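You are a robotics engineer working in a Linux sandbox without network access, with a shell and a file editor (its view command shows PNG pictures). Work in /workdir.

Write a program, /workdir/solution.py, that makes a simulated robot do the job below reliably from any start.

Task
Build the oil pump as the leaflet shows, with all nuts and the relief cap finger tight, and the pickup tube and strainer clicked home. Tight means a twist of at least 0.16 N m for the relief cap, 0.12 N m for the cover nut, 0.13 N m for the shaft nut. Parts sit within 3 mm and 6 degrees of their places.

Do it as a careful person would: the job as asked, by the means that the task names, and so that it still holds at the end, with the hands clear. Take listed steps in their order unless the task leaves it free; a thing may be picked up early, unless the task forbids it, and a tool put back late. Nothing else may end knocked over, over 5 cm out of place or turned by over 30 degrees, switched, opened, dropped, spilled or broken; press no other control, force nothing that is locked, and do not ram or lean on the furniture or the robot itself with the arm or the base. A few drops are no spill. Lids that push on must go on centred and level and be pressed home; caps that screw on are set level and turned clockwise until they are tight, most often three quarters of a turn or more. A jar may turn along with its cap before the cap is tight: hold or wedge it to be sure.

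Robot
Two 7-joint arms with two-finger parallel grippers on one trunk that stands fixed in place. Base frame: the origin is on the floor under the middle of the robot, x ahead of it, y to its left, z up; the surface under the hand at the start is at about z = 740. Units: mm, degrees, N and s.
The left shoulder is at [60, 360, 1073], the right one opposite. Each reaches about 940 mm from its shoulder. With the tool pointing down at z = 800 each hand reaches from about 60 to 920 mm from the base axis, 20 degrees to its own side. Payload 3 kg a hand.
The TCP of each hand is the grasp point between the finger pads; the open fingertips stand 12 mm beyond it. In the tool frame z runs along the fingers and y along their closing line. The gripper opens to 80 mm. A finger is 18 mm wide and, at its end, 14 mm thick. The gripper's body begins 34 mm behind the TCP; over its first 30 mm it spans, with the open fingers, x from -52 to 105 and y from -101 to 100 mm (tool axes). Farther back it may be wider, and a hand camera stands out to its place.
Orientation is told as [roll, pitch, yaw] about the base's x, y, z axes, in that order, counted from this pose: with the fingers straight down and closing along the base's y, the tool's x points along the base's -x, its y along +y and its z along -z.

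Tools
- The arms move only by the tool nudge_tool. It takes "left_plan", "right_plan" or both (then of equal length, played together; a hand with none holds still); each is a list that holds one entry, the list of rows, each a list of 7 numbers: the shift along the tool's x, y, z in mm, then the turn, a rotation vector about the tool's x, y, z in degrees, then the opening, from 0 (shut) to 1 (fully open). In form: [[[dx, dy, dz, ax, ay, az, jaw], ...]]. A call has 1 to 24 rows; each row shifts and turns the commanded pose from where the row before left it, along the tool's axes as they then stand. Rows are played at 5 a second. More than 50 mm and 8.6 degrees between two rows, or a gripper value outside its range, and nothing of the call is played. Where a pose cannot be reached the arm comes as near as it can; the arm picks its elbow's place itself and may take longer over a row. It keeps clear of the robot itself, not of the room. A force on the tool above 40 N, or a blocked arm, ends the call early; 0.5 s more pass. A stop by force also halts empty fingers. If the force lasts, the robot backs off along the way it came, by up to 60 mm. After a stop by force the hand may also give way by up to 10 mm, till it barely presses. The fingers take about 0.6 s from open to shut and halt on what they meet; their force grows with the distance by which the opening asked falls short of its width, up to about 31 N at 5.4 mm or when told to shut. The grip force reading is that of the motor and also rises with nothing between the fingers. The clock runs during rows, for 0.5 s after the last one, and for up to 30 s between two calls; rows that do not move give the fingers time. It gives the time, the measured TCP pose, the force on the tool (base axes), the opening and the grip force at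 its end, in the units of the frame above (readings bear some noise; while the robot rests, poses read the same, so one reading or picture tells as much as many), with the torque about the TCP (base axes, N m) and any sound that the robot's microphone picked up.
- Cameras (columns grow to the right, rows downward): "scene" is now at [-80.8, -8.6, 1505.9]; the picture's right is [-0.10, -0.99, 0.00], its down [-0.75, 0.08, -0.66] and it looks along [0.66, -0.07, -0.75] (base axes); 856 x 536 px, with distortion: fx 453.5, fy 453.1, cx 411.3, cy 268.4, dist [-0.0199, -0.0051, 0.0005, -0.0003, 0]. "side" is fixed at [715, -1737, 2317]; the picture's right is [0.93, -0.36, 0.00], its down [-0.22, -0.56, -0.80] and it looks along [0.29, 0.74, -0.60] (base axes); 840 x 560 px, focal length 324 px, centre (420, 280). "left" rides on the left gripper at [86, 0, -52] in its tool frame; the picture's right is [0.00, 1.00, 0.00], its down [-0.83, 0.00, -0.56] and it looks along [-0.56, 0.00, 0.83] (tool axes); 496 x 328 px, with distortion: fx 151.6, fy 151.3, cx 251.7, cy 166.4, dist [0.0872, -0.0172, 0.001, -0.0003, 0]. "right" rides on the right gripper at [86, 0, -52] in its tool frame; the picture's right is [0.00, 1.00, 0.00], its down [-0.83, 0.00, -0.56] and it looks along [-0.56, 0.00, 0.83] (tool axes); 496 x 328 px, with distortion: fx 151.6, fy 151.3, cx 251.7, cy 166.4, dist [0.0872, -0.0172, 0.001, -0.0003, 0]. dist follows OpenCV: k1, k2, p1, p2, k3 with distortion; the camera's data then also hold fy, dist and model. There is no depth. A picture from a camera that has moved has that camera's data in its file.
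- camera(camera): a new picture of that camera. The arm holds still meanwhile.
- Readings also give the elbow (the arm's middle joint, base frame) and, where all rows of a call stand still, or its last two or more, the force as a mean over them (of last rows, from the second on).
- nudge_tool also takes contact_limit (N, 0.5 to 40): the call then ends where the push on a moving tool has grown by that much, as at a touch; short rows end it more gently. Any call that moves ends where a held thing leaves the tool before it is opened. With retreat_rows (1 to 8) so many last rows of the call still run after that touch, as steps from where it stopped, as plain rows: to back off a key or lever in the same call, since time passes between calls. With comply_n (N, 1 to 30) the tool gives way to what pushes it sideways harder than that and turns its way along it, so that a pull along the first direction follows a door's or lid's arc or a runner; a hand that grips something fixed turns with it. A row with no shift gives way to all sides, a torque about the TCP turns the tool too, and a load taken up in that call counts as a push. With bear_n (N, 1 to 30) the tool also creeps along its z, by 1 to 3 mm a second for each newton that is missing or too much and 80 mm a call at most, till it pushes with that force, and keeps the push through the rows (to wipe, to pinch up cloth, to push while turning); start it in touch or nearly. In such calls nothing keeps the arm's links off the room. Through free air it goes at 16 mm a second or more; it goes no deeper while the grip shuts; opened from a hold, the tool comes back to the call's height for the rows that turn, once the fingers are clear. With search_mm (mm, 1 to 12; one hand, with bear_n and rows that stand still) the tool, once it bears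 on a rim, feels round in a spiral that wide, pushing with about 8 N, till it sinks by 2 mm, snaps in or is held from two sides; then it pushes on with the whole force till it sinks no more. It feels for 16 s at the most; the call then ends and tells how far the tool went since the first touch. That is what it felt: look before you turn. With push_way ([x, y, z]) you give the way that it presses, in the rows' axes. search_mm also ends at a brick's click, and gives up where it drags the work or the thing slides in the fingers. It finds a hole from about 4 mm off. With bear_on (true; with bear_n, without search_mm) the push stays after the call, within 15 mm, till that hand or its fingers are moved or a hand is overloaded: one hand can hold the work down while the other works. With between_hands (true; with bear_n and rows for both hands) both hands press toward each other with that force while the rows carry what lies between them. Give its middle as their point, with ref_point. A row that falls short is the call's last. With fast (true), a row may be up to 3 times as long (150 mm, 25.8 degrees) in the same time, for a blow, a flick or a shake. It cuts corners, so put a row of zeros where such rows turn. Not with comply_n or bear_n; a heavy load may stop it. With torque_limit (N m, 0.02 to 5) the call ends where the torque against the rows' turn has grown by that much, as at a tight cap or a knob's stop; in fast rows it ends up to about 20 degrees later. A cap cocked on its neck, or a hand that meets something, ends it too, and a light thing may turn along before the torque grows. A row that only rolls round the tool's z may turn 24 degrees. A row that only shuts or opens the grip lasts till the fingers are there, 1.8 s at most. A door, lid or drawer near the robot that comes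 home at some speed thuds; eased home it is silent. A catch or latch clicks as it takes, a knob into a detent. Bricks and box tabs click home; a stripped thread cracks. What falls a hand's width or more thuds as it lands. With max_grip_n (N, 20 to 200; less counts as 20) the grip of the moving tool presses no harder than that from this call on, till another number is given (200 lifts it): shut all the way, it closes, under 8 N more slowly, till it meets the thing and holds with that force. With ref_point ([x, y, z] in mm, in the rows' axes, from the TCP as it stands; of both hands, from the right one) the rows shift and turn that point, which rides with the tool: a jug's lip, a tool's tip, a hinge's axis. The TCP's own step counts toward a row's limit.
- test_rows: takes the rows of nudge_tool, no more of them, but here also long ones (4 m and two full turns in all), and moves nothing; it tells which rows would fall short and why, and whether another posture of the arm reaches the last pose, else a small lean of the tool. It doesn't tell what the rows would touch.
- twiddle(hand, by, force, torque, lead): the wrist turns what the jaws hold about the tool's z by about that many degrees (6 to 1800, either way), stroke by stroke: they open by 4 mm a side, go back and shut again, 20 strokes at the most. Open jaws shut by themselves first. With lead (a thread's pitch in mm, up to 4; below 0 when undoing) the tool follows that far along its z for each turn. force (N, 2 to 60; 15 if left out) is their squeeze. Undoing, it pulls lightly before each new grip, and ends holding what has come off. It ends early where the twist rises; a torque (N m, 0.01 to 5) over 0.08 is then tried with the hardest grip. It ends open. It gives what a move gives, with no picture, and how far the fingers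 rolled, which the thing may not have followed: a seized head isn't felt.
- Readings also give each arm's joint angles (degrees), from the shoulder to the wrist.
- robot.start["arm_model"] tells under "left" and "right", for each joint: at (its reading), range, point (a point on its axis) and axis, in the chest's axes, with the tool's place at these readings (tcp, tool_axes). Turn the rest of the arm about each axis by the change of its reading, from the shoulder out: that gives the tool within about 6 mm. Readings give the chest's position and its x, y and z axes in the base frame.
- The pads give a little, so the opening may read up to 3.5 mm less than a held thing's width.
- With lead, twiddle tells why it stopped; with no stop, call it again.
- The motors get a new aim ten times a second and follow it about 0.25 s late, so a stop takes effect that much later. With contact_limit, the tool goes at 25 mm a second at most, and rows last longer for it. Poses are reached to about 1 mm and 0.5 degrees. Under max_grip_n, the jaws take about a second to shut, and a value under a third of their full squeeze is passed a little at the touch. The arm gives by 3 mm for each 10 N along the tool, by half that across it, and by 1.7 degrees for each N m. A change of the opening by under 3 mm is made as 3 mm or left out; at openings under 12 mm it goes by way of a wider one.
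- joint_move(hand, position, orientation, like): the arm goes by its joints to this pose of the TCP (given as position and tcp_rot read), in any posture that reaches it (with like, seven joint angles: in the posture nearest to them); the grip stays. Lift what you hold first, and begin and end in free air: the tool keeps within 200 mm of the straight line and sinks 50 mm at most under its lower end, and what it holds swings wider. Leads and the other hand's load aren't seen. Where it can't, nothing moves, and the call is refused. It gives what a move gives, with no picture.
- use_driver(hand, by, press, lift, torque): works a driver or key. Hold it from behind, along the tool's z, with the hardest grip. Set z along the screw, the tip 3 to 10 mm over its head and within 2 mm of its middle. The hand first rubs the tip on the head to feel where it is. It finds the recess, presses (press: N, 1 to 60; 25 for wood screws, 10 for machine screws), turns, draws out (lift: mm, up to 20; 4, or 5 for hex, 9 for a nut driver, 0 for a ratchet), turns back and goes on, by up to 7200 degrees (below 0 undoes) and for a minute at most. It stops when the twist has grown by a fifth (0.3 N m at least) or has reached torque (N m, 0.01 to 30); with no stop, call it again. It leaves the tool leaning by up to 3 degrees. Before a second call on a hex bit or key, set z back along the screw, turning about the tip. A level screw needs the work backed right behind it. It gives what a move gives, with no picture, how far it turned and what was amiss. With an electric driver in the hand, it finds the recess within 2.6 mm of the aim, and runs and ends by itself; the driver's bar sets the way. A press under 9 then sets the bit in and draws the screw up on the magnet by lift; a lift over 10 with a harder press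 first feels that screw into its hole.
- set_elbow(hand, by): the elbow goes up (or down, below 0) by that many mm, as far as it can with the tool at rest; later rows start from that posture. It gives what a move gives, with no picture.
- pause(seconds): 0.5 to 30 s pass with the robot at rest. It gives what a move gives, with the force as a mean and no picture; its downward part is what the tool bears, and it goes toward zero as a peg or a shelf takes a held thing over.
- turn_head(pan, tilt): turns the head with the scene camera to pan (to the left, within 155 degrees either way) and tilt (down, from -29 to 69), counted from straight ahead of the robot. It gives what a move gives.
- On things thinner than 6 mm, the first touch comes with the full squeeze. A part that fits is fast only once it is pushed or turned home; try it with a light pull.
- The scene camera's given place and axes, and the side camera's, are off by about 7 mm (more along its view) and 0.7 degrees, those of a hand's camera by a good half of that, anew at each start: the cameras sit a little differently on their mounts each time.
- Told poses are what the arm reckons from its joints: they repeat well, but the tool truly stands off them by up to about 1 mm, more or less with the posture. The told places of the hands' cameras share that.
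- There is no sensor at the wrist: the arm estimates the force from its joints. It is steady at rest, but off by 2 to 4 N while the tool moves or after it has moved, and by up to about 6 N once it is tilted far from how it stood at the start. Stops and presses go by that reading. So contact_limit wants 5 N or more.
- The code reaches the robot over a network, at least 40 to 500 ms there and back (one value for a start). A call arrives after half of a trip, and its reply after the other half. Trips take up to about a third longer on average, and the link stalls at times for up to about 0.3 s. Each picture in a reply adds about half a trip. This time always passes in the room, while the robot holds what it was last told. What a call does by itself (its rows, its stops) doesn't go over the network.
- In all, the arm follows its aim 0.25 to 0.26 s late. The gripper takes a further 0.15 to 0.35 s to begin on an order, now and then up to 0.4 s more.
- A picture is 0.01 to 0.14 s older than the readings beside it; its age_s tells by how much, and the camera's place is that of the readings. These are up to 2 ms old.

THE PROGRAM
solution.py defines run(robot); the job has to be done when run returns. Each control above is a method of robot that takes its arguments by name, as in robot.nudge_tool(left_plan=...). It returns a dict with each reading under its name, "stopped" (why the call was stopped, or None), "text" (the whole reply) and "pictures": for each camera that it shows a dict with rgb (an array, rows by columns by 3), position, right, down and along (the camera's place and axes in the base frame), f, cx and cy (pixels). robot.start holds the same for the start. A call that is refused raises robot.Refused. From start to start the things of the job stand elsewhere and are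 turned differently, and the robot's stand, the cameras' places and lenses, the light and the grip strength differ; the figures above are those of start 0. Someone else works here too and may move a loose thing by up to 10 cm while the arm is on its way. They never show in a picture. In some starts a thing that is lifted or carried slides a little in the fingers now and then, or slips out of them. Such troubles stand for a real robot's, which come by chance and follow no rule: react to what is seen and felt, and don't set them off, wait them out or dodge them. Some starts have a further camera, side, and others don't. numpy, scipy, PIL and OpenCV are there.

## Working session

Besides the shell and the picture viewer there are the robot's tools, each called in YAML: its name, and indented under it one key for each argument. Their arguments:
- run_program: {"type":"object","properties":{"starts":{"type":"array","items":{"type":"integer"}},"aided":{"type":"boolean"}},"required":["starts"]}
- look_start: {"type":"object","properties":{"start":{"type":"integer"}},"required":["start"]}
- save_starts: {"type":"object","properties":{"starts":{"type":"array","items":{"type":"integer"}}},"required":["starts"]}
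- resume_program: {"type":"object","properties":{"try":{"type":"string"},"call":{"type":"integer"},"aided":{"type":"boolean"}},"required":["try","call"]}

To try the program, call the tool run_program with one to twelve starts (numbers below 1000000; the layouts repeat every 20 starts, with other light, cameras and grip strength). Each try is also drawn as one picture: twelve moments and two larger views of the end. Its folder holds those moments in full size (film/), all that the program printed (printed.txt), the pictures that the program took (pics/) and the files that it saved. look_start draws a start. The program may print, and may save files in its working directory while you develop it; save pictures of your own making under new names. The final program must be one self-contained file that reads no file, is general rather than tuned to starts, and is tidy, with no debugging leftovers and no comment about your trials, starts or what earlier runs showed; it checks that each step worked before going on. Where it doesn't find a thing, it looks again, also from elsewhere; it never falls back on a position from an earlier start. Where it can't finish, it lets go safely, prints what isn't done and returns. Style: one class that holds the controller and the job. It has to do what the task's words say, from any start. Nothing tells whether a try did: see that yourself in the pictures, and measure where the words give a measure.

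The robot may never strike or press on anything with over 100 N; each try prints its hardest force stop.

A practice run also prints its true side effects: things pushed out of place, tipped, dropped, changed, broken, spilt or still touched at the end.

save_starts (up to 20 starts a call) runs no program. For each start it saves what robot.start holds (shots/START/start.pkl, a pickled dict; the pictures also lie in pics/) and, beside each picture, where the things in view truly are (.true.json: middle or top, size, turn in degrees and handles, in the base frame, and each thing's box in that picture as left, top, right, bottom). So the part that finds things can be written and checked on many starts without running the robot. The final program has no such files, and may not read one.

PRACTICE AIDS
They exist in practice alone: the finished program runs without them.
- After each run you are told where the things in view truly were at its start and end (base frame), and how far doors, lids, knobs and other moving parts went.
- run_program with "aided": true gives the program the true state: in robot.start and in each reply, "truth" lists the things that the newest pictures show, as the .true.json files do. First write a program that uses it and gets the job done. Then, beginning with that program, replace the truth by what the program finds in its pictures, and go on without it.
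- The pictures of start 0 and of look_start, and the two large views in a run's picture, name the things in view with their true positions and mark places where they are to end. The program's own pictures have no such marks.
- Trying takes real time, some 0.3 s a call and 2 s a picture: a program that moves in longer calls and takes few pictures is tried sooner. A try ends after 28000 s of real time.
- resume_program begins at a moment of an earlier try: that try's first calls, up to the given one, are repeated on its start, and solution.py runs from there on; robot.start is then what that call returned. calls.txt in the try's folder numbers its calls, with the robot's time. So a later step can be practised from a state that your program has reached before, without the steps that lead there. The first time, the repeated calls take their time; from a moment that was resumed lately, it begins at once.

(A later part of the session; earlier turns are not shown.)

```bash
cd /workdir; cat src/40_parts.py; cat dev/full.py dev/hook.py dev/lg.sh mk.sh
```

```text
# --------------------------------------------------------------------------- the loose parts
# A part's frame has the origin under its foot and z up its axis. Its shape is a list of convex pieces.

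def drum(z0, z1, radius, top_radius=None, corners=20, x=0.0, y=0.0):
    ring = heading(np.arange(corners) * 360.0 / corners)
    return np.vstack([radius * ring + [x, y, z0], (top_radius or radius) * ring + [x, y, z1]])


def hexagon(z0, z1, across_flats):
    """A hexagon with its corners on the x axis, so that fingers closing along y meet its flats."""
    return drum(z0, z1, across_flats / np.sqrt(3), corners=6)


def block(low, high):
    return np.array(list(itertools.product(*zip(low, high))), float)


def slab(half_x, half_y, corner, z0, z1):
    return np.vstack([drum(z0, z1, corner, corners=8, x=sx * (half_x - corner), y=sy * (half_y - corner))
                      for sx in (-1, 1) for sy in (-1, 1)])


def teeth(z0, z1):
    return [drum(z0, z1, 13)] + [block((10, -2.2, z0), (21, 2.2, z1)) @ about_z(36 * k).T for k in range(10)]


def kind(count, colour, shape, grip=(0, 0, 0, 0), period=0, flats=10, seen=None, shaft=None, light=(-9, 9),
         hue=(-9, 9), lies=(), aside=(0, 0)):
    """A kind of part.

    grip: the height of the TCP over its foot, the width that reads, and the openings to take it and to let it go.
    aside: how far beside its axis it is taken. flats: the turn between two ways to take it.
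    period: the turn after which its silhouette is the same (0: round).
    seen: the pieces that show their own colour when it stands, as polished flanks mirror the bench;
    shaft: such a flank in front of them. light, hue: the ranges of its mean brightness and hue.
    lies: the tilts at which it can rest when it has fallen over.
    """
    corners = np.vstack(shape)
    return Record(count=count, colour=colour, shape=shape, period=period, flats=flats, seen=seen, shaft=shaft,
                  light=light, hue=hue, lies=lies, hold=np.array([*aside, grip[0] - PAD]), width=grip[1],
                  opening=grip[2], release=grip[3], height=corners[:, 2].max(),
                  radius=np.hypot(corners[:, 0], corners[:, 1]).max())


PAD = 4.0  # how far beyond the TCP a part's hold lies
BRASS, COPPER = (0.0, 0.27), (0.3, 0.7)
KINDS = {
    "rack": kind(1, "warm", [block((-105, -65, 0), (105, 65, 14))], period=180),
    "dowel": kind(2, "grey", [drum(0, 42, 5)], (42, 8.8, 30, 17), seen=[drum(40, 42, 4.7)], lies=(90,)),
    "short gear": kind(1, "grey", [drum(8, 32, 20.5), drum(0, 66, 7)], (64, 13.5, 36, 24), period=36,
                       seen=[drum(30, 32, 17.5), drum(64, 66, 7)], shaft=[drum(32, 56, 7)], lies=(90, 113)),
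    "long gear": kind(1, "grey", [drum(8, 32, 20.5), drum(0, 85, 7), drum(85, 100, 5)], (69, 13.5, 36, 24), period=36,
                      seen=[drum(30, 32, 17.5), drum(84, 100, 5.5)], shaft=[drum(32, 76, 7)], lies=(90, 103)),
    "plunger": kind(1, "warm", [drum(0, 26, 8)], (31, 14.3, 36, 24), hue=BRASS, lies=(90,)),
    "spring": kind(1, "blue", [drum(0, 36, 7.5)], (38, 13.5, 36, 24), lies=(90,)),
    "relief cap": kind(1, "grey", [hexagon(0, 21, 30), drum(21, 31, 14, 12)], (23, 29.5, 52, 43), period=60, flats=60,
                       seen=[hexagon(19, 21, 30), drum(21, 31, 14, 12)], light=(-9, -0.35), lies=(90, 180)),
    "cover": kind(1, "grey", [slab(70, 52, 8, 0, 10), block((-33, -16, 10), (33, 16, 22)), drum(10, 24, 13, x=15, y=33)],
                  (25, 61.9, 80, 76), period=180, flats=180, light=(0.1, 9), aside=(15, 15)),
    "bush": kind(2, "warm", [drum(0, 17, 10), drum(17, 25, 13)], (30, 25, 46, 36), hue=COPPER, lies=(80, 180)),
    "cover nut": kind(4, "grey", [drum(0, 3, 11), hexagon(3, 11, 16)], (16.5, 15.5, 38, 26), flats=60,
                      light=(-0.3, 9), lies=(180,)),
    "drive gear": kind(1, "grey", [drum(0, 10, 32), drum(10, 20, 15)], (24, 29.6, 50, 40), light=(-9, -0.15), lies=(180,)),
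    "shaft nut": kind(1, "warm", [drum(0, 3, 13), hexagon(3, 11, 19)], (16.5, 18.5, 42, 31), flats=60, hue=BRASS,
                      lies=(180,)),
    "tube": kind(1, "warm", [drum(0, 60, 9), drum(13, 16, 13), drum(60, 72, 9, 26.5), drum(72, 82, 26.5)],
                 (81, 52, 76, 68), hue=BRASS, lies=(77.1, 180)),
    "strainer": kind(1, "grey", [drum(0, 12, 29)], (14, 56.7, 78, 74), light=(0.0, 9)),
}


def make_part(name, middle, yaw=0.0, tilt=0.0, floor=TABLE):
    """A part that rests on the floor with the middle of its axis over a place; its axis leans toward yaw."""
    axes = about_z(yaw) @ turned([0, tilt, 0])
    lowest = (np.vstack(KINDS[name].shape) @ axes[2]).min()
    foot = at_height(np.asarray(middle[:2]) - axes[:2, 2] * KINDS[name].height / 2, floor - lowest)
    return Record(name=name, kind=KINDS[name], foot=foot, axes=axes, yaw=yaw, tilt=tilt, floor=floor, score=0.0)


def along_axis(part, height):
    return part.foot + height * part.axes[:, 2]


def middle_of(part):
    return along_axis(part, part.kind.height / 2)


def pieces_of(part, pieces=None):
    return [piece @ part.axes.T + part.foot for piece in pieces or part.kind.shape]


def frame_round(view, pieces, margin):
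    """The corner and shape of a window that holds the pieces' picture."""
    pixels = project(view, np.vstack(pieces))
    low = np.floor(pixels.min(0) - margin)
    return low, tuple(np.minimum(np.ceil(pixels.max(0) + margin - low).astype(int) + 1, 600)[::-1])


def silhouette(view, pieces, low, shape):
    """The share of each pixel of a window that the pieces cover."""
    fine = np.zeros((3 * shape[0], 3 * shape[1]), np.uint8)
    for piece in pieces:
        corners = np.rint(((project(view, piece) - low) * 3 + 1) * 16).astype(np.int32)
        cv2.fillConvexPoly(fine, cv2.convexHull(corners), 255, 8, 4)
    return cv2.resize(fine, shape[::-1], interpolation=cv2.INTER_AREA).astype(np.float32) / 255


def window(image, low, shape):
    """The part of an image that begins at a corner; beyond the picture it is 0."""
    shift = np.array([[1, 0, -low[0]], [0, 1, -low[1]]], np.float32)
    return cv2.warpAffine(image, shift, shape[::-1], flags=cv2.INTER_NEAREST)


def match_part(views, part, reach, seen=None, band=3.0):
    """Shifts a part by up to reach to where its silhouettes match the views best, and scores it (1: perfectly)."""
    seen = seen or (part.kind.seen if part.tilt == 0 else None)
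    pieces = pieces_of(part, seen)
    anchor = np.mean([piece.mean(0) for piece in pieces], 0)
    shifts = level_grid((0, 0), reach, reach, min(reach / 12, 1.5), 0.0)
    total, weights = np.full(shifts.shape[:2], 0.0), 0.01
    for view in views:
        blur = band * view.focal[0] / max((anchor - view.place) @ view.axes[2], 30.0)
        low, shape = frame_round(view, pieces, 2 * blur + 2)
        mask, care = silhouette(view, pieces, low, shape), window(view.clear, low, shape)
        shown = (mask * care).sum() / (mask.sum() + 1e-6)
        if shown < 0.6:
            continue
        if seen:
            care *= 1 - np.maximum(silhouette(view, pieces_of(part), low, shape) - mask, 0) * 0.7
        if seen and part.kind.shaft:
            care *= 1 - silhouette(view, pieces_of(part, part.kind.shaft), low, shape)
        rim = (cv2.GaussianBlur(mask, (0, 0), 0.7) - cv2.GaussianBlur(mask, (0, 0), blur + 0.7)) * care
        inner, outer = np.maximum(rim, 0), np.maximum(-rim, 0)
        kernel = inner / (inner.sum() + 1e-6) - outer / (outer.sum() + 1e-6)
        moves = project(view, anchor + shifts) - project(view, anchor)
        pad = int(min(np.abs(moves).max(), 80)) + 2
        image = window(view.maps[part.kind.colour], low - pad, (shape[0] + 2 * pad, shape[1] + 2 * pad))
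        weight = (shown * (view.place - anchor)[2] / np.linalg.norm(view.place - anchor)) ** 2
        total += weight * sample(cv2.matchTemplate(image, kernel, cv2.TM_CCORR), moves + pad)
        weights += weight
    peak = np.maximum(total - (total.max() - 0.03 * weights), 0)
    peak *= np.linalg.norm(shifts - shifts.reshape(-1, 3)[total.argmax()], axis=-1) < 4
    found = Record(**vars(part))
    found.foot = part.foot + np.tensordot(peak, shifts, 2) / peak.sum()
    found.score = float(total.max() / weights)
    return found


def colour_fit(views, part):
    """How well (0 to 1) the brightness and hue at a part's place suit its kind."""
    sums, pieces = np.full(4, 1e-6), pieces_of(part)
    for view in views:
        low, shape = frame_round(view, pieces, 1)
        mask = silhouette(view, pieces, low, shape) * window(view.maps[part.kind.colour] * view.clear, low, shape)
        sums += [mask.sum()] + [(mask * window(m, low, shape)).sum() for m in (view.light, view.warm, view.orange)]
    light, hue = sums[1] / sums[0], sums[3] / sums[2]
    off = max(part.kind.light[0] - light, light - part.kind.light[1], 0) / 0.5
    if part.kind.colour == "warm":
        off += max(part.kind.hue[0] - hue, hue - part.kind.hue[1], 0) / 0.15
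    return max(1 - off, 0.3)


def views_of(views, place, count):
    """The views that show a place most steeply."""
    showing = [view for view in views if sample(view.clear, project(view, place)) > 0.99]
    return sorted(showing, key=lambda view: apart(view.place, place) / (view.place[2] - place[2]))[:count]


def best_pose(views, name, near, reach, tilts, floor=TABLE):
    """The best match of a kind near a place, over these tilts and all turns that show."""
    period, trials = KINDS[name].period, []
    for tilt in tilts:
        step = 15 if tilt % 180 else 6
        yaws = range(0, 360, step) if tilt % 180 else range(0, period, step) if period > 36 else [0]
        found = max((match_part(views, make_part(name, near, yaw, tilt, floor), reach) for yaw in yaws),
                    key=lambda part: part.score)
        if len(yaws) > 1:
            found = max((match_part(views, make_part(name, middle_of(found), found.yaw + turn, tilt, floor), 5)
                         for turn in np.linspace(-step, step, 9) * 0.67), key=lambda part: part.score)
        trials.append(found)
    found = max(trials, key=lambda part: part.score)
    found.score *= colour_fit(views, found)
    return found


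def agreed(views, images, grid, slant, unseen):
    """The mean of the two lowest values that the views' images show at each point of a level grid.

    Views count only where they look down at no more than slant.
    """
    lowest, second = np.full((2,) + grid.shape[:2], 2.0, np.float32)
    for view, image in zip(views, images):
        near = np.linalg.norm(grid - view.place, axis=-1) * np.cos(np.radians(slant)) < view.place[2] - TABLE
        seen = sample(np.where(view.clear > 0, image, np.float32(9)), project(view, grid[near]), 9.0)
        seen[seen > 1] = 2
        second[near] = np.minimum(second[near], np.maximum(lowest[near], seen))
        lowest[near] = np.minimum(lowest[near], seen)
    return np.where(lowest > 1, unseen, np.where(second > 1, lowest, (lowest + second) / 2))


def covers(pieces, place, margin):
    """Whether a place lies within a margin of the pieces, seen from above."""
    outline = cv2.convexHull(np.vstack(pieces)[:, :2].astype(np.float32))
    return cv2.pointPolygonTest(outline, (float(place[0]), float(place[1])), True) > -margin


def survey_grid(z):
    return level_grid((600, -100), 420, 700, 2.0, z)


def map_bench(views):
    """The cells of the survey grid on the open bench, and convex pieces for the leaflet and the box behind it."""
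    def square(cells):
        return np.ones((cells, cells), np.uint8)

    def footprint(points):
        return ((np.abs(points[..., 1]) < 210) & (points[..., 0] > 0)).astype(float)

    grid = survey_grid(TABLE)
    free = (agreed(views, [view.thing for view in views], grid + 3 * UP, 68, 1) < 0.5).astype(np.uint8)
    labels = ndimage.label(cv2.morphologyEx(free, cv2.MORPH_OPEN, square(9)))[0]
    largest = (labels == 1 + np.argmax(np.bincount(labels.ravel())[1:])).astype(np.uint8)
    corners = cv2.boxPoints(cv2.minAreaRect(cv2.findNonZero(largest)))
    top = cv2.fillConvexPoly(np.zeros_like(free), corners.astype(np.int32), 1)
    taken = top * (1 - free)
    stand = find_pattern(taken[150:], grid[150:], footprint, (60, 250), np.arange(-24, 25, 1.5), 0.2)[0]
    own = (grid - at_height(stand, 0)) @ about_z(stand[2])
    behind = (own[..., 0] > -6) & (np.abs(own[..., 1]) < 216)
    labels = ndimage.label(cv2.morphologyEx(taken * (~behind & (own[..., 0] > -20)), cv2.MORPH_OPEN, square(29)))[0]
    boxes = np.unique(labels[(labels > 0) & (own[..., 0] > 115)])
    walls = [placed(stand, [(x, y, TABLE + z) for x, z in ((0, 0), (93, 268), (195, 0)) for y in (-211, 211)])]
    walls += [grid[labels == label] + 200 * UP for label in boxes]
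    return (cv2.erode(top * ~np.isin(labels, boxes), square(9)) > 0) & ~behind, walls


def spots(views, colour, bench):
    """The lumps of a colour on the bench: middle, radius of the circle that fits in, and the views that show it."""
    heights, images = (6, 20, 32, 45), [view.maps[colour] for view in views]
    slices = np.array([agreed(views, images, survey_grid(TABLE + height), 55, 0) for height in heights])
    blobs = ndimage.binary_fill_holes((cv2.GaussianBlur(slices.max(0), (0, 0), 0.8) > 0.4) & bench)
    depth = cv2.GaussianBlur(ndimage.distance_transform_edt(blobs).astype(np.float32) * 2, (0, 0), 1.0)
    peaks = (depth > 1.5) & (depth > cv2.dilate(depth, np.ones((9, 9), np.uint8)) - 0.8)
    labels, count = ndimage.label(ndimage.binary_dilation(peaks, iterations=2))
    for label in range(1, count + 1):
        cells = labels == label
        place = survey_grid(TABLE + heights[np.argmax(slices[:, cells].mean(1))])[cells].mean(0)
        radius, near = depth[cells].max(), views_of(views, place, 6)
        ring = place + (1.5 * radius + 12) * heading(np.arange(0, 360, 15))
        round_it = np.median([sample(view.maps[colour], project(view, ring)) for view in near] or [np.ones(24)], 0)
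        if round_it.mean() < (0.7 if radius > 35 else 0.4):
            yield Record(colour=colour, place=place, radius=radius, views=near)


def find_parts(views, wanted, known, pump, bench):
    """The known parts and those of the wanted kinds that the views show on the bench beside them and the pump."""
    found, wanted = list(known), list(wanted)
    taken = [pump] + [pieces_of(part) for part in known if part.name != "rack"]
    lumps = [spot for colour in sorted({KINDS[name].colour for name in wanted}) for spot in spots(views, colour, bench)]

    def trials(names, fallen):
        for spot, name in itertools.product(lumps, sorted(names)):
            sort = KINDS[name]
            if (sort.colour != spot.colour or not sort.radius / 4 - 2 < spot.radius < sort.radius + 12
                    or any(covers(shape, spot.place, 3) for shape in taken)):
                continue
            on_rack = any(part.name == "rack" and covers(pieces_of(part), spot.place, 0) for part in found)
            if on_rack and spot.colour == "warm":
                continue
            floor = TABLE + (0 if not on_rack else 4 if name == "dowel" and not fallen else 14)
            if fallen and sort.lies:
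                yield best_pose(spot.views[:4], name, spot.place, 12 + sort.height / 2 * (sort.height > 60), sort.lies, floor)
            elif not fallen:
                yield best_pose(spot.views, name, spot.place, max(12, sort.radius / 3), [0], floor)

    def accept(candidates, least):
        for part in sorted(candidates, key=lambda part: -part.score):
            if (part.score > least and part.name in wanted
                    and not any(covers(shape, middle_of(part), 3) for shape in taken)):
                wanted.remove(part.name)
                found.append(part)
                taken.extend([pieces_of(part)] if part.name != "rack" else [])

    accept(trials({"rack", "cover"} & set(wanted), False), 0.35)
    for rack in [part for part in found if part.name == "rack" and "dowel" in wanted]:
        seeds = level_grid((0, 0), 90, 50, 20.0, 42.0).reshape(-1, 3) @ rack.axes.T + rack.foot
        lumps += [Record(colour="grey", place=seed, radius=4, views=views_of(views, seed, 6)) for seed in seeds]
    accept(trials({"tube"} & set(wanted), True), 0.5)
    standing = list(trials(set(wanted) - {"rack", "cover"}, False))
    accept(standing, 0.52)
    accept(standing + list(trials(set(wanted), True)), 0.22)
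    return found

NM={'long-shaft gear':'long gear','short-shaft gear':'short gear','relief plunger':'plunger','relief spring':'spring','flanged bush':'bush','pump cover':'cover','pickup tube':'tube','pickup strainer':'strainer'}
I=lambda a:np.rint(a).astype(int).tolist()
feels=[]
def instrument(j,spy):
    def say(*a): print('>',*a,file=spy.log,flush=True)
    def wrapm(name,pre=None,post=None):
        f=getattr(j,name)
        def g(*a,**k):
            if pre: pre(*a,**k)
            r=f(*a,**k)
            if post: post(r,*a,**k)
            return r
        setattr(j,name,g)
    def tag(t): spy.tag=t.replace(' ','-')
    def near(name,p):
        T=[t for t in spy.truth or [] if NM.get(t['name'],t['name'])==name]
        return min(T,key=lambda t:np.linalg.norm(np.subtract(t['centre'],p))) if T else None
    def tdiff(p):
        m=middle_of(p); t=near(p.name,m)
        return f"true-est {np.round(np.subtract(t['centre'],m),1).tolist()} yaw {t['yaw']}/{p.yaw:.0f} tilt {t['tilt']}" if t else ''
    def heldtrue(hand):
        h=j.held[hand]
        if h and spy.truth:
            P=j.pose(hand); A=axes_of(P); m=P[:3]+A@middle_of(h); t=near(h.name,m)
            if t:
                d=np.subtract(t['centre'],m); say('held',h.name,(A.T@d).round(1).tolist(),'tilt',t['tilt'])
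                if np.abs(d).max()>2 or t['tilt']>2: print(f"  #{spy.n} SLID {h.name} tool {(A.T@d).round(1).tolist()} tilt {t['tilt']}")
    def bodytrue():
        t=near('oil pump body',[600,0,770])
        return (np.r_[np.array(t['centre'][:2])-23.4*heading(t['yaw'])[:2],t['yaw']]-j.body).round(1).tolist() if t else ''
    wrapm('survey',lambda:tag('survey'),lambda r:print(f"survey t{j.state['clock']:.0f} n{len(j.loose)} grip",[(p.name,p.tilt,round(p.score,2)) for p in j.loose if p.score<.45 or (p.tilt and p.name!='tube')]))
    wrapm('fit',lambda s:say('FIT',s.name,len(j.fitted)),lambda r,s:say('DONE',s.name))
    wrapm('search',lambda:(tag('search'),print(f'  #{spy.n} search',j.lost_at is not None and I(j.lost_at))),lambda r:print('   found',[(p.name,I(middle_of(p)),p.tilt,round(p.score,2)) for p in j.loose[-1:]]))
    wrapm('inspect',lambda h,p,y:tag('nadir_'+p.name),lambda r,h,p,y:say('inspect',p.name,round(r.score,2),(middle_of(r)-middle_of(p)).round(1).tolist(),tdiff(r)))
    wrapm('hover',lambda pl,p:(tag('hover_'+p.name),say('plan',pl.hand,'direct' if pl.direct else 'RELAY',round(pl.cost,1),I(pl.pick),I(pl.put),pl.sweep)),lambda r,pl,p:r or print(f'  #{spy.n} hover doubt',p.name))
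    wrapm('locate_body',lambda h,y:tag('body'),lambda r,h,y:(say('body',j.body.round(1).tolist(),bodytrue()),heldtrue(h)))
    wrapm('feel_top',None,lambda r,h,s:(say('proud',round(r,1)),abs(r)>1.2 and print(f'  #{spy.n} proud {s.name} {r:.1f}')))
    wrapm('feel_for_hole',lambda h:say('feel'),lambda r,h:feels.append(j.held[h].name.split()[-1]+'' if r else j.held[h].name+f'!{spy.n}'))
    wrapm('wind_down',lambda *a:say('wind'))
    wrapm('take_again',lambda s:print(f'  #{spy.n} take again',s.name))
    wrapm('set_down',lambda h,g,y:print(f'  #{spy.n} set down',g.name,g.tilt))
    wrapm('recover',lambda h:print(f'  #{spy.n} recover',h))
    def recheck(r,h,seat,start,sweep,n):
        say('tight')
        if seat.name=='shaft nut':
            say('recheck'); j.move(h,start,opening=31); o=[]
            for t in range(8,57,8):
                j.play(h,[(j.aim[h],0),(yawed(start,-t),0)]); j.call('pause',seconds=.5); a=j.reading(h,'moment')[2]; w=j.reading(h,'grip_width'); j.set_jaws(h,31); d=a-j.reading(h,'moment')[2]; o.append(f'{d:.2f}/{w}')
                if d>.2: break
            print('recheck',*o)
    wrapm('tighten',lambda *a:say('tighten'),recheck)
def run(robot):
    spy=Spy(robot); j=PumpBuilder(spy); spy.job=j; t0=time.process_time(); instrument(j,spy)
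    try: j.build()
    except Exception: traceback.print_exc(file=__import__('sys').stdout)
    print('feels',' '.join(feels))
    print(f"end t{j.state['clock']:.0f} cpu{time.process_time()-t0:.0f} calls{spy.n}")

import pickle, time, traceback
KNOWN={h+k for h in HANDS for k in('_position','_tcp_rot','_contact_force','_moment','_grip_width','_grasp_force','_joint angles','_elbow','_mean force')}|{h+" joints allow a turn about the tool's z of" for h in HANDS}|{'clock','chest position','chest axes','head pan, tilt','stopped','stops so far'}
class Spy:
    """wraps the robot: logs calls, saves pictures"""
    def __init__(s,robot): s.r=robot; s.start=robot.start; s.n=0; s.last=robot.start; s.tag='x'; s.truth=None; s.Refused=robot.Refused; s.log=open('log.txt','w'); s.job=None
    def __getattr__(s,name):
        def f(**kw):
            o=getattr(s.r,name)(**kw); s.n+=1
            if 'left_position' in o:
                s.last=o; hs=[h for h in HANDS if h+'_plan' in kw or kw.get('hand')==h] or HANDS
                for h in hs:
                    ex={k:v for k,v in kw.items() if not k.endswith('_plan') and k!='hand'}
                    extra=[l[:200] for l in o["text"].split("\n") if l.split(':')[0] not in KNOWN]
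                    st=(o['stopped'] or '').replace("the force on the tool changed by as much as was asked","touch").split("; the commanded")[0]
                    print(f"#{s.n} t{o['clock']} {name[:5]}{len(kw.get(h+'_plan',[[]])[0])} {h[0]} {o[h+'_position']} {o[h+'_tcp_rot']} F{o[h+'_contact_force']} M{o[h+'_moment'][2]} w{o[h+'_grip_width']} j{[int(a) for a in o[h+'_joint angles']]}",ex or '',st,extra or '',file=s.log,flush=True)
            elif name=='camera':
                h=kw['camera']; d=dict(o['pictures'][h]); d['read']={k:v for k,v in s.last.items() if k not in('pictures','arm_model','text','truth')}; d['truth']=s.truth=o.get('truth'); d['hand']=h
                j=s.job; d['mount']=j.mount.get(h); d['body']=j.body; d['held']=slim(j.held.get(h)); d['loose']=[slim(p) for p in j.loose]; d['nfit']=len(j.fitted)
                pickle.dump(d,open(f'{s.n:04d}_{s.tag}.pkl','wb')); print(f'#{s.n} camera {h} {s.tag}',file=s.log,flush=True)
            else: print(f'#{s.n} {name}',o['text'][:300].replace('\n',' | '),file=s.log,flush=True)
            return o
        return f
def slim(p): return p and {k:v for k,v in vars(p).items() if k!='kind'}
#!/bin/bash
# lg.sh run from to [width]
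awk -v a=$2 -v b=$3 '/^#/{n=substr($1,2)+0} n>=a&&n<=b' /workdir/runs/$1/log.txt | sed -E "s/ j\[[^]]*\]//; s/nudge/n/; s/contact_limit/cl/; s/, /,/g; s/stopped in row ([0-9]+) \((left|right) hand\)/row\1/" | cut -c1-${4:-170}
#!/bin/bash
cd /workdir; cat src/[1-8]*.py "$@" > solution.py; python -c "import solution"
```

```bash
cd /workdir; grep -n "force" runs/025_start61/log.txt | grep -v "as much" | cut -c1-330; echo; grep -n "stopped in" runs/025_start83/log.txt | grep -v touch | cut -c1-330; echo; dev/lg.sh 025_start61 222 246 230
```

```text
308:#242 t645.8 nudge2 r [704.3, -365.8, 815.9] [0.0, -0.2, 0.1] F[-0.4, 1.1, -2.8] M0.04 w61.2 j[11, 37, -12, 105, 12, 38, -8]  stopped in row 2 (right hand): the force on the tool passed its limit at 40 N (the readings are from after the stop) ['stopped in row 2 (right hand): the force on the tool passed its limit at 40 N (the
618:#502 t1290.0 nudge3 r [515.7, -95.9, 805.6] [0.0, -0.1, 135.9] F[-0.5, 1.5, 0.8] M0.01 w15.6 j[4, 26, 23, 130, -23, 26, -89]  stopped in row 2 (right hand): the force on the tool passed its limit at 40 N (the readings are from after the stop) ['stopped in row 2 (right hand): the force on the tool passed its limit at 40 N (th

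458:#360 t742.2 nudge3 r [531.8, -104.2, 805.9] [0.0, -0.5, 15.2] F[-1.4, 1.2, 1.4] M0.12 w17.3 j[31, 25, -2, 129, 2, 24, 11]  stopped in row 1 (right hand): the force on the tool passed its limit at 40 N (the readings are from after the stop) ['stopped in row 1 (right hand): the force on the tool passed its limit at 40 N (the r
550:#440 t911.8 nudge3 r [643.1, -23.5, 805.8] [0.4, -0.2, 96.0] F[-1.9, 1.2, -0.4] M0.13 w15.1 j[20, 43, 11, 96, -10, 41, -59]  stopped in row 1 (right hand): the force on the tool passed its limit at 40 N (the readings are from after the stop) ['stopped in row 1 (right hand): the force on the tool passed its limit at 40 N (the
609:#490 t1048.2 nudge3 r [643.9, -103.6, 806.3] [-0.1, 0.1, 146.3] F[-1.0, 1.7, 0.1] M0.07 w15.1 j[4, 39, 20, 106, -21, 37, -109]  stopped in row 1 (right hand): the force on the tool passed its limit at 40 N (the readings are from after the stop) ['stopped in row 1 (right hand): the force on the tool passed its limit at 40 N (

#222 camera right hover_cover
#223 t518.1 n6 r [631.5,-421.8,764.9] [-0.1,-0.4,5.6] F[-1.2,2.3,0.7] M0.24 w79.4 {'cl': 8}  
#224 t520.0 n1 r [631.5,-422.0,764.8] [0.0,-0.4,5.7] F[1.2,2.2,0.9] M0.33 w61.9   
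#225 t525.7 n24 r [601.4,-154.3,883.7] [-0.2,0.1,160.2] F[1.7,1.6,-2.6] M0.21 w61.6   
#226 t527.3 n4 r [591.3,-116.5,881.1] [0.0,0.2,-177.8] F[0.8,0.7,-3.8] M-0.02 w61.6   
#227 t529.0 n13 r [591.3,-116.1,872.9] [0.1,0.3,-177.8] F[-0.5,2.1,-1.4] M0.12 w61.6 {'cl': 7} row4: touch ["stopped in row 4 (right hand): the force on the tool changed by as much as was asked; the commanded pose now lies on the 
#228 t530.6 n24 r [591.0,-115.7,872.6] [0.3,0.4,-177.8] F[-0.7,2.0,-0.8] M0.06 w61.6 {'cl': 7} row4: touch ["stopped in row 4 (right hand): the force on the tool changed by as much as was asked; the commanded pose now lies on the 
> feel
#229 t543.0 n3 r [582.0,-119.1,871.6] [0.2,0.5,178.4] F[2.7,-0.5,4.1] M-0.01 w61.6 {'bear_n': 10,'search_mm': 3.5,'push_way': [-0.006981260297961552,-0.005235836234674429,0.9999619232868696]}  ['the right tool went since the first
#230 t544.5 n24 r [582.1,-118.2,870.2] [-0.2,0.7,178.4] F[0.4,2.0,-0.9] M0.05 w61.6 {'cl': 7} row4: touch ["stopped in row 4 (right hand): the force on the tool changed by as much as was asked; the commanded pose now lies on the r
> feel
#231 t561.6 n3 r [581.3,-118.5,869.4] [-0.1,0.5,177.9] F[2.0,1.6,4.4] M0.16 w61.6 {'bear_n': 10,'search_mm': 3.5,'push_way': [-0.012217000835247167,0.00349039090672337,0.9999192777729158]}  ['the right tool went since the first to
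#232 t563.1 n24 r [581.1,-118.3,869.4] [-0.1,0.6,177.9] F[1.1,1.8,-0.1] M0.16 w61.6 {'cl': 7} row4: touch ["stopped in row 4 (right hand): the force on the tool changed by as much as was asked; the commanded pose now lies on the r
> feel
#233 t580.6 n3 r [579.2,-119.3,868.9] [-0.2,0.9,176.3] F[3.1,0.8,5.2] M0.14 w61.6 {'bear_n': 10,'search_mm': 3.5,'push_way': [-0.01047178411624579,0.0017452326684366168,0.9999436463623116]}  ['the right tool went since the first t
#234 t582.1 n24 r [579.7,-119.3,868.8] [-0.1,0.7,177.1] F[1.4,2.1,-1.4] M0.24 w61.6 {'cl': 7} row4: touch ["stopped in row 4 (right hand): the force on the tool changed by as much as was asked; the commanded pose now lies on the r
> feel
#235 t599.5 n3 r [578.5,-119.5,868.4] [-0.1,0.9,177.4] F[2.5,5.6,5.4] M0.0 w61.9 {'bear_n': 10,'search_mm': 3.5,'push_way': [-0.012217000835247169,0.001745198111449739,0.9999238466874082]}  ['the right tool went since the first to
#236 t600.9 n24 r [578.0,-120.4,868.6] [-0.2,0.7,176.5] F[0.9,3.0,1.2] M0.02 w61.9 {'cl': 7} row3: touch ["stopped in row 3 (right hand): the force on the tool changed by as much as was asked; the commanded pose now lies on the ro
> feel
#237 t618.0 n3 r [577.7,-122.1,868.3] [-0.2,0.6,176.1] F[1.4,3.2,4.8] M0.08 w61.9 {'bear_n': 10,'search_mm': 3.5,'push_way': [-0.012217000835247169,0.0034903909067233703,0.9999192777729159]}  ['the right tool went since the first 
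#238 t619.7 n24 r [576.8,-122.5,868.4] [-0.1,0.9,176.5] F[0.8,1.4,0.8] M0.12 w61.9 {'cl': 7} row3: touch ["stopped in row 3 (right hand): the force on the tool changed by as much as was asked; the commanded pose now lies on the ro
> feel
#239 t637.1 n3 r [578.8,-121.5,868.2] [-0.2,0.3,177.0] F[0.4,3.8,4.5] M0.12 w61.9 {'bear_n': 10,'search_mm': 3.5,'push_way': [-0.015707317311820675,0.0017451130490691205,0.9998751095828478]}  ['the right tool went since the first 
#240 t638.6 n4 r [578.2,-122.9,895.1] [-0.3,0.1,176.8] F[0.4,1.3,-3.5] M-0.1 w61.9   
#241 t644.5 n24 r [704.4,-366.6,854.6] [0.0,-0.2,0.1] F[0.7,1.5,-3.4] M0.25 w61.6   
#242 t645.8 n2 r [704.3,-365.8,815.9] [0.0,-0.2,0.1] F[-0.4,1.1,-2.8] M0.04 w61.2  row2: the force on the tool passed its limit at 40 N (the readings are from after the stop) ['stopped in row 2 (right hand): the force on the tool 
> FIT cover 7
#243 t648.5 n15 r [733.3,-232.4,886.5] [0.0,0.1,56.4] F[-0.6,0.4,1.9] M0.02 w37.2  row9: the held thing left the tool ['stopped in row 9 (right hand): the held thing left the tool; the commanded pose is now the measured one']
#244 t650.1 n4 r [733.4,-232.1,916.6] [0.0,0.1,56.4] F[-0.5,2.0,1.3] M-0.01 w0.0   
> FIT cover 7
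#245 t652.7 n8 r [669.4,-153.0,927.6] [-0.2,0.0,-0.2] F[0.1,0.6,-0.4] M0.15 w0.0   
#246 camera right search
```

```bash
cd /workdir; dev/lg.sh 025_start61 208 224 200; python dev/trk.py 025_start61 "pump cover" 200 300; cat dev/trk.py; ls runs/025_start61 | head -50
```

```text
#208 t495.9 n3 r [674.6,-128.6,804.8] [0.4,0.3,170.2] F[-0.8,2.6,0.3] M0.03 w29.6   
#209 t497.1 n2 r [674.6,-128.7,804.7] [0.4,0.3,158.6] F[-0.2,1.3,-0.1] M0.05 w29.6   
#210 t498.3 n2 r [674.5,-128.8,804.6] [0.3,0.2,146.7] F[-0.6,1.9,0.9] M0.11 w29.6   
#211 t499.4 n2 r [674.5,-128.9,804.6] [0.3,0.2,134.7] F[0.6,1.4,2.4] M0.31 w29.6   
#212 t500.7 pause0 l [340.6,560.2,1000.2] [-0.1,0.2,0.2] F[-0.8,0.1,-0.8] M-0.08 w23.9 {'seconds': 0.5}  
#212 t500.7 pause0 r [674.5,-128.9,804.6] [0.3,0.2,134.7] F[0.5,1.6,2.4] M0.28 w29.6 {'seconds': 0.5}  
#213 t501.9 n1 r [674.5,-128.9,804.6] [0.3,0.2,134.7] F[0.8,1.9,2.3] M0.13 w42.6   
#214 t503.8 n3 r [674.4,-128.9,804.5] [0.2,0.2,123.1] F[0.7,-0.7,0.9] M0.3 w29.6   
#215 t505.0 pause0 l [340.6,560.2,1000.3] [-0.1,0.2,0.2] F[-0.8,0.2,-0.7] M-0.06 w23.9 {'seconds': 0.5}  
#215 t505.0 pause0 r [674.4,-128.9,804.5] [0.2,0.2,123.1] F[0.2,-1.0,1.0] M0.32 w29.6 {'seconds': 0.5}  
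#216 t506.4 n1 r [674.3,-127.9,804.4] [0.2,0.2,122.5] F[0.5,2.2,0.3] M-0.03 w42.6   
> tight
> DONE relief cap
> FIT cover 7
#217 t510.8 n16 r [619.1,-130.6,857.8] [0.0,-0.4,2.3] F[1.1,2.0,0.0] M0.1 w42.6   
#218 camera right body
> body [576.2,-132.1,2.5] [0.4,-0.7,-0.5]
#219 t513.9 n8 r [687.6,-401.5,841.5] [0.2,0.0,5.2] F[0.1,1.8,1.1] M-0.07 w79.4   
#220 camera right nadir_cover
> inspect cover 0.78 [-0.2,-0.3,0.0] true-est [0.6,-1.6,0.0] yaw -175.0/186 tilt 0
> plan right direct 1.7 [631,-422,765,6,0,0] [591,-116,806,182,0,0] 0
#221 t515.7 n2 r [632.1,-422.1,793.5] [0.0,-0.6,5.7] F[-0.4,2.9,1.1] M-0.03 w79.4   
#222 camera right hover_cover
#223 t518.1 n6 r [631.5,-421.8,764.9] [-0.1,-0.4,5.6] F[-1.2,2.3,0.7] M0.24 w79.4 {'cl': 8}  
#224 t520.0 n1 r [631.5,-422.0,764.8] [0.0,-0.4,5.7] F[1.2,2.2,0.9] M0.33 w61.9   
0218_body right [([645, -407, 752], -175, 0)]
0246_search right [([693, -302, 752], -142, 0)]
0269_nadir_bush right [([577, -133, 792], 2, 0)]
import sys,glob,pickle,os
run,name=sys.argv[1:3]; a,b=(int(x) for x in (sys.argv[3:5] or (0,9999))); last=None
for f in sorted(glob.glob(f'/workdir/runs/{run}/[0-9]*.pkl')):
    n=int(os.path.basename(f)[:4])
    if not a<=n<=b: continue
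    d=pickle.load(open(f,'rb')); T=[([int(c) for c in t['centre']],int(t['yaw']),t['tilt']) for t in d['truth'] or [] if name in t['name']]
    if T and T!=last: print(os.path.basename(f)[:-4],d['hand'],T)
    last=T or last
0003_survey.pkl
0005_survey.pkl
0007_survey.pkl
0009_survey.pkl
0011_survey.pkl
0013_survey.pkl
0016_survey.pkl
0018_survey.pkl
0020_survey.pkl
0022_survey.pkl
0024_survey.pkl
0026_survey.pkl
0028_survey.pkl
0030_survey.pkl
0032_survey.pkl
0034_survey.pkl
0036_survey.pkl
0039_survey.pkl
0041_survey.pkl
0043_survey.pkl
0045_survey.pkl
0047_survey.pkl
0049_survey.pkl
0051_survey.pkl
0053_survey.pkl
0055_survey.pkl
0057_survey.pkl
0060_survey.pkl
0062_survey.pkl
0064_survey.pkl
0066_survey.pkl
0068_survey.pkl
0071_survey.pkl
0074_nadir_dowel.pkl
0076_hover_dowel.pkl
0080_body.pkl
0091_nadir_dowel.pkl
0093_hover_dowel.pkl
0097_body.pkl
0108_nadir_short-gear.pkl
0110_hover_short-gear.pkl
0118_nadir_short-gear.pkl
0120_hover_short-gear.pkl
0128_nadir_short-gear.pkl
0130_hover_short-gear.pkl
0134_body.pkl
0143_nadir_long-gear.pkl
0145_hover_long-gear.pkl
0149_body.pkl
0160_nadir_plunger.pkl
```

```bash
cd /workdir; cat runs/025_start61/printed.txt; cat dev/t.py
```

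```text
survey t137 n19 grip [('rack', 0, 0.39), ('short gear', 113, 0.67)]
  #112 set down short gear 90
  #122 set down short gear 0.0
cover: it did not go in
  #239 recover right
  #240 set down cover 0
cover: the right arm did not arrive: stopped in row 2 (right hand): the force on the tool passed its limit at 40 N (the readings are from after the stop); the commanded pose is now the measured one
  #242 search False
cover: the right arm did not arrive: stopped in row 9 (right hand): the held thing left the tool; the commanded pose is now the measured one
  #243 recover right
cover: it slipped out of the fingers
  #244 search [733, -232, 917]
   found [('cover', [693, -300, 752], 0, 0.77)]
  #383 SLID cover nut tool [-0.1, 0.1, 3.0] tilt 1
recheck 0.15/18.2 0.13/18.2 0.23/19.0
  #748 proud strainer 1.6
The pump is built.
feels cover!229 cover cover!233 cover!235 cover!237 cover!239 nut drive gear!637 tube strainer
end t1872 cpu113 calls750
import glob,pickle,sys,time
_s=''.join(open(f).read() for f in sorted(glob.glob('/workdir/src/[1-8]*.py'))); open('/tmp/all.py','w').write(_s); exec(compile(_s,'/tmp/all.py','exec'))
np.set_printoptions(precision=2,suppress=True,linewidth=200)
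def ld(n,name): return pickle.load(open(glob.glob(f'/workdir/runs/02[01]_start{n}/{name}.pkl')[0],'rb'))
def V(d): return add_colour_maps(make_view(d,d['tcp'][1] if d.get('tcp') else None))
def tbody(T):
    t=[t for t in T if t['name']=='oil pump body'][0]; return np.r_[np.array(t['centre'][:2])-23.4*heading(t['yaw'])[:2],t['yaw']]
def mont(ims,cols,out='/workdir/v/a.png'):
    ims=[np.clip(i*255 if i.ndim==2 else i,0,255).astype(np.uint8) for i in ims]; ims=[i[...,None].repeat(3,2) if i.ndim==2 else i for i in ims]
    while len(ims)%cols: ims.append(ims[0]*0)
    cv2.imwrite(out,np.vstack([np.hstack(ims[j:j+cols]) for j in range(0,len(ims),cols)])[...,::-1])
def gam(rgb,g=.7): return 255*(np.clip(rgb,0,255)/255)**g
CAL=pickle.load(open('/workdir/dev/cal.pkl','rb'))
def survey(n,ks=range(9)):
    vs=[]
    for h in 'lr':
        for k in ks:
            d=ld(n,f's{h}{k}'); v=V(d); v.tcp=d['tcp'][0]; remount(v,CAL[n,h][0]); hide_gripper(v,80); vs.append(v)
    return vs
def truths(n):
    T={}
    for nm in ['sc0']+[f's{h}{k}' for h in 'lr' for k in range(9)]:
        for t in ld(n,nm)['truth']: T[t['name'],round(t['centre'][0]/8),round(t['centre'][1]/8)]=t
    o=[]
    for t in T.values():
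        if not any(u['name']==t['name'] and apart(u['centre'],t['centre'])<5 for u in o): o.append(t)
    return o
def top(im): return im[::-1,::-1]
NM={'long-shaft gear':'long gear','short-shaft gear':'short gear','relief plunger':'plunger','relief spring':'spring','flanged bush':'bush','pump cover':'cover'}
def show(v,p,half=30,k=4,pieces=None,mp=None,dots=None):
    u=project(v,middle_of(p) if hasattr(p,'kind') else p); M=np.array([[k,0,half*k-k*u[0]],[0,k,half*k-k*u[1]]]); sz=(int(2*half*k),)*2
    im=gam(cv2.warpAffine(v.rgb if mp is None else mp[...,None].repeat(3,2)*255,M,sz,flags=cv2.INTER_CUBIC)).astype(np.uint8).copy()
    if hasattr(p,'kind'):
        for pc in pieces_of(p,pieces):
            q=project(v,pc)*k+M[:,2]; cv2.polylines(im,[cv2.convexHull((q*16).astype(np.int32))],True,(255,0,0),1,cv2.LINE_AA,4)
    if dots is not None:
        for q in project(v,dots)*k+M[:,2]:
            if np.abs(q).max()<5000: cv2.circle(im,(int(q[0]*16),int(q[1]*16)),16,(255,255,0),-1,cv2.LINE_AA,4)
    return top(im)
import os
def unslim(p): return p and Record(**p,kind=KINDS[p['name']])
def rdir(n): return sorted(glob.glob(f'/workdir/runs/*_start{n}'))[-1] if isinstance(n,int) else n
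def loadview(f,mount=None):
    d=pickle.load(open(f,'rb')); h=d['hand']
    if h=='scene': v=add_colour_maps(make_view(d)); v.d=d; v.hand=h; return v
    r=d['read']; ro=r[h+'_tcp_rot']; v=make_view(d,tool_axes(ro[2],ro[1],ro[0])); v.tcp=np.array(r[h+'_position'],float); v.hand=h
    remount(v,d['mount'] if mount is None else mount[h]); ld_=unslim(d['held']); hide_gripper(v,r[h+'_grip_width'],pieces_of(ld_) if ld_ else ()); v.d=d; v.f=f
    return add_colour_maps(v)
def files(n,pat): return sorted(glob.glob(f'{rdir(n)}/*_{pat}.pkl'))
NM.update({'pickup tube':'tube','pickup strainer':'strainer'})
RUNS=sorted(glob.glob('/workdir/runs/02[23]_start*'))
def closeups(names=None,runs=None):
    for r in runs or RUNS:
        for f in files(r,'nadir*'):
            k=int(os.path.basename(f).split('nadir')[1].split('_')[0]); nm=f.split('_')[-1][:-4].replace('-',' ')
            if names and nm not in names or not files(r,f'hover{k}_*'): continue
            v=loadview(f); u=loadview(files(r,f'hover{k}_*')[0]); p=unslim(v.d['loose'][k])
            T=[t for t in v.d['truth']+u.d['truth'] if p.name in NM.get(t['name'],t['name']) and apart(t['centre'],middle_of(p))<12]
            yield r[-2:],p,v,u,(T[0] if T else None)
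```

```bash
cd /workdir; ls runs/025_start61/film runs/025_start61/*.* | grep -v pkl | head -60; sed -n 225,232p runs/025_start61/calls.txt | cut -c1-400; grep -A0 "^#229 " runs/025_start61/log.txt | cut -c200-700; grep "^#231 " runs/025_start61/log.txt | cut -c200-700
```

```text
runs/025_start61/calls.txt
runs/025_start61/film.png
runs/025_start61/log.txt
runs/025_start61/printed.txt
runs/025_start61/solution.py

runs/025_start61/film:
00_0s.png
01_46s.png
02_85s.png
03_180s.png
04_290s.png
05_446s.png
06_637s.png
07_875s.png
08_1080s.png
09_1331s.png
10_1558s.png
11_1872s.png
225 525.7 s nudge_tool
226 527.3 s nudge_tool
227 529.0 s nudge_tool
228 530.6 s nudge_tool
229 543.0 s nudge_tool
230 544.5 s nudge_tool
231 561.6 s nudge_tool
232 563.1 s nudge_tool
05235836234674429, 0.9999619232868696]}  ['the right tool went since the first touch: [-9.1, -3.4, -0.9]']
49039090672337, 0.9999192777729158]}  ['the right tool went since the first touch: [-0.2, -0.3, -0.9]']
```

View /workdir/runs/025_start61/film/06_637s.png

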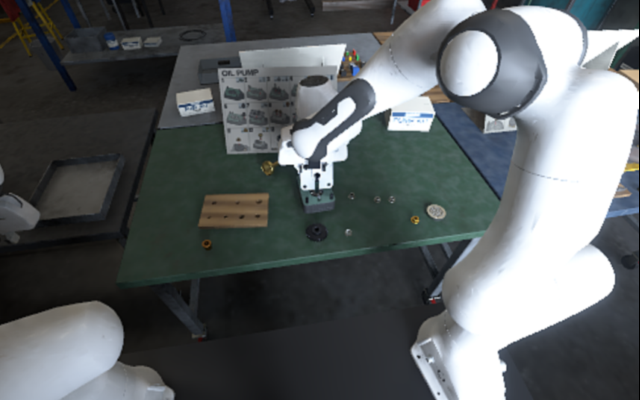

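```bash
cd /workdir; python -c "
import cv2
im=cv2.imread('runs/025_start61/film/06_637s.png'); print(im.shape)
cv2.imwrite('v/a.png',cv2.resize(im[150:250,270:370],None,fx=7,fy=7,interpolation=cv2.INTER_CUBIC))"
```

```text
(400, 640, 3)
```

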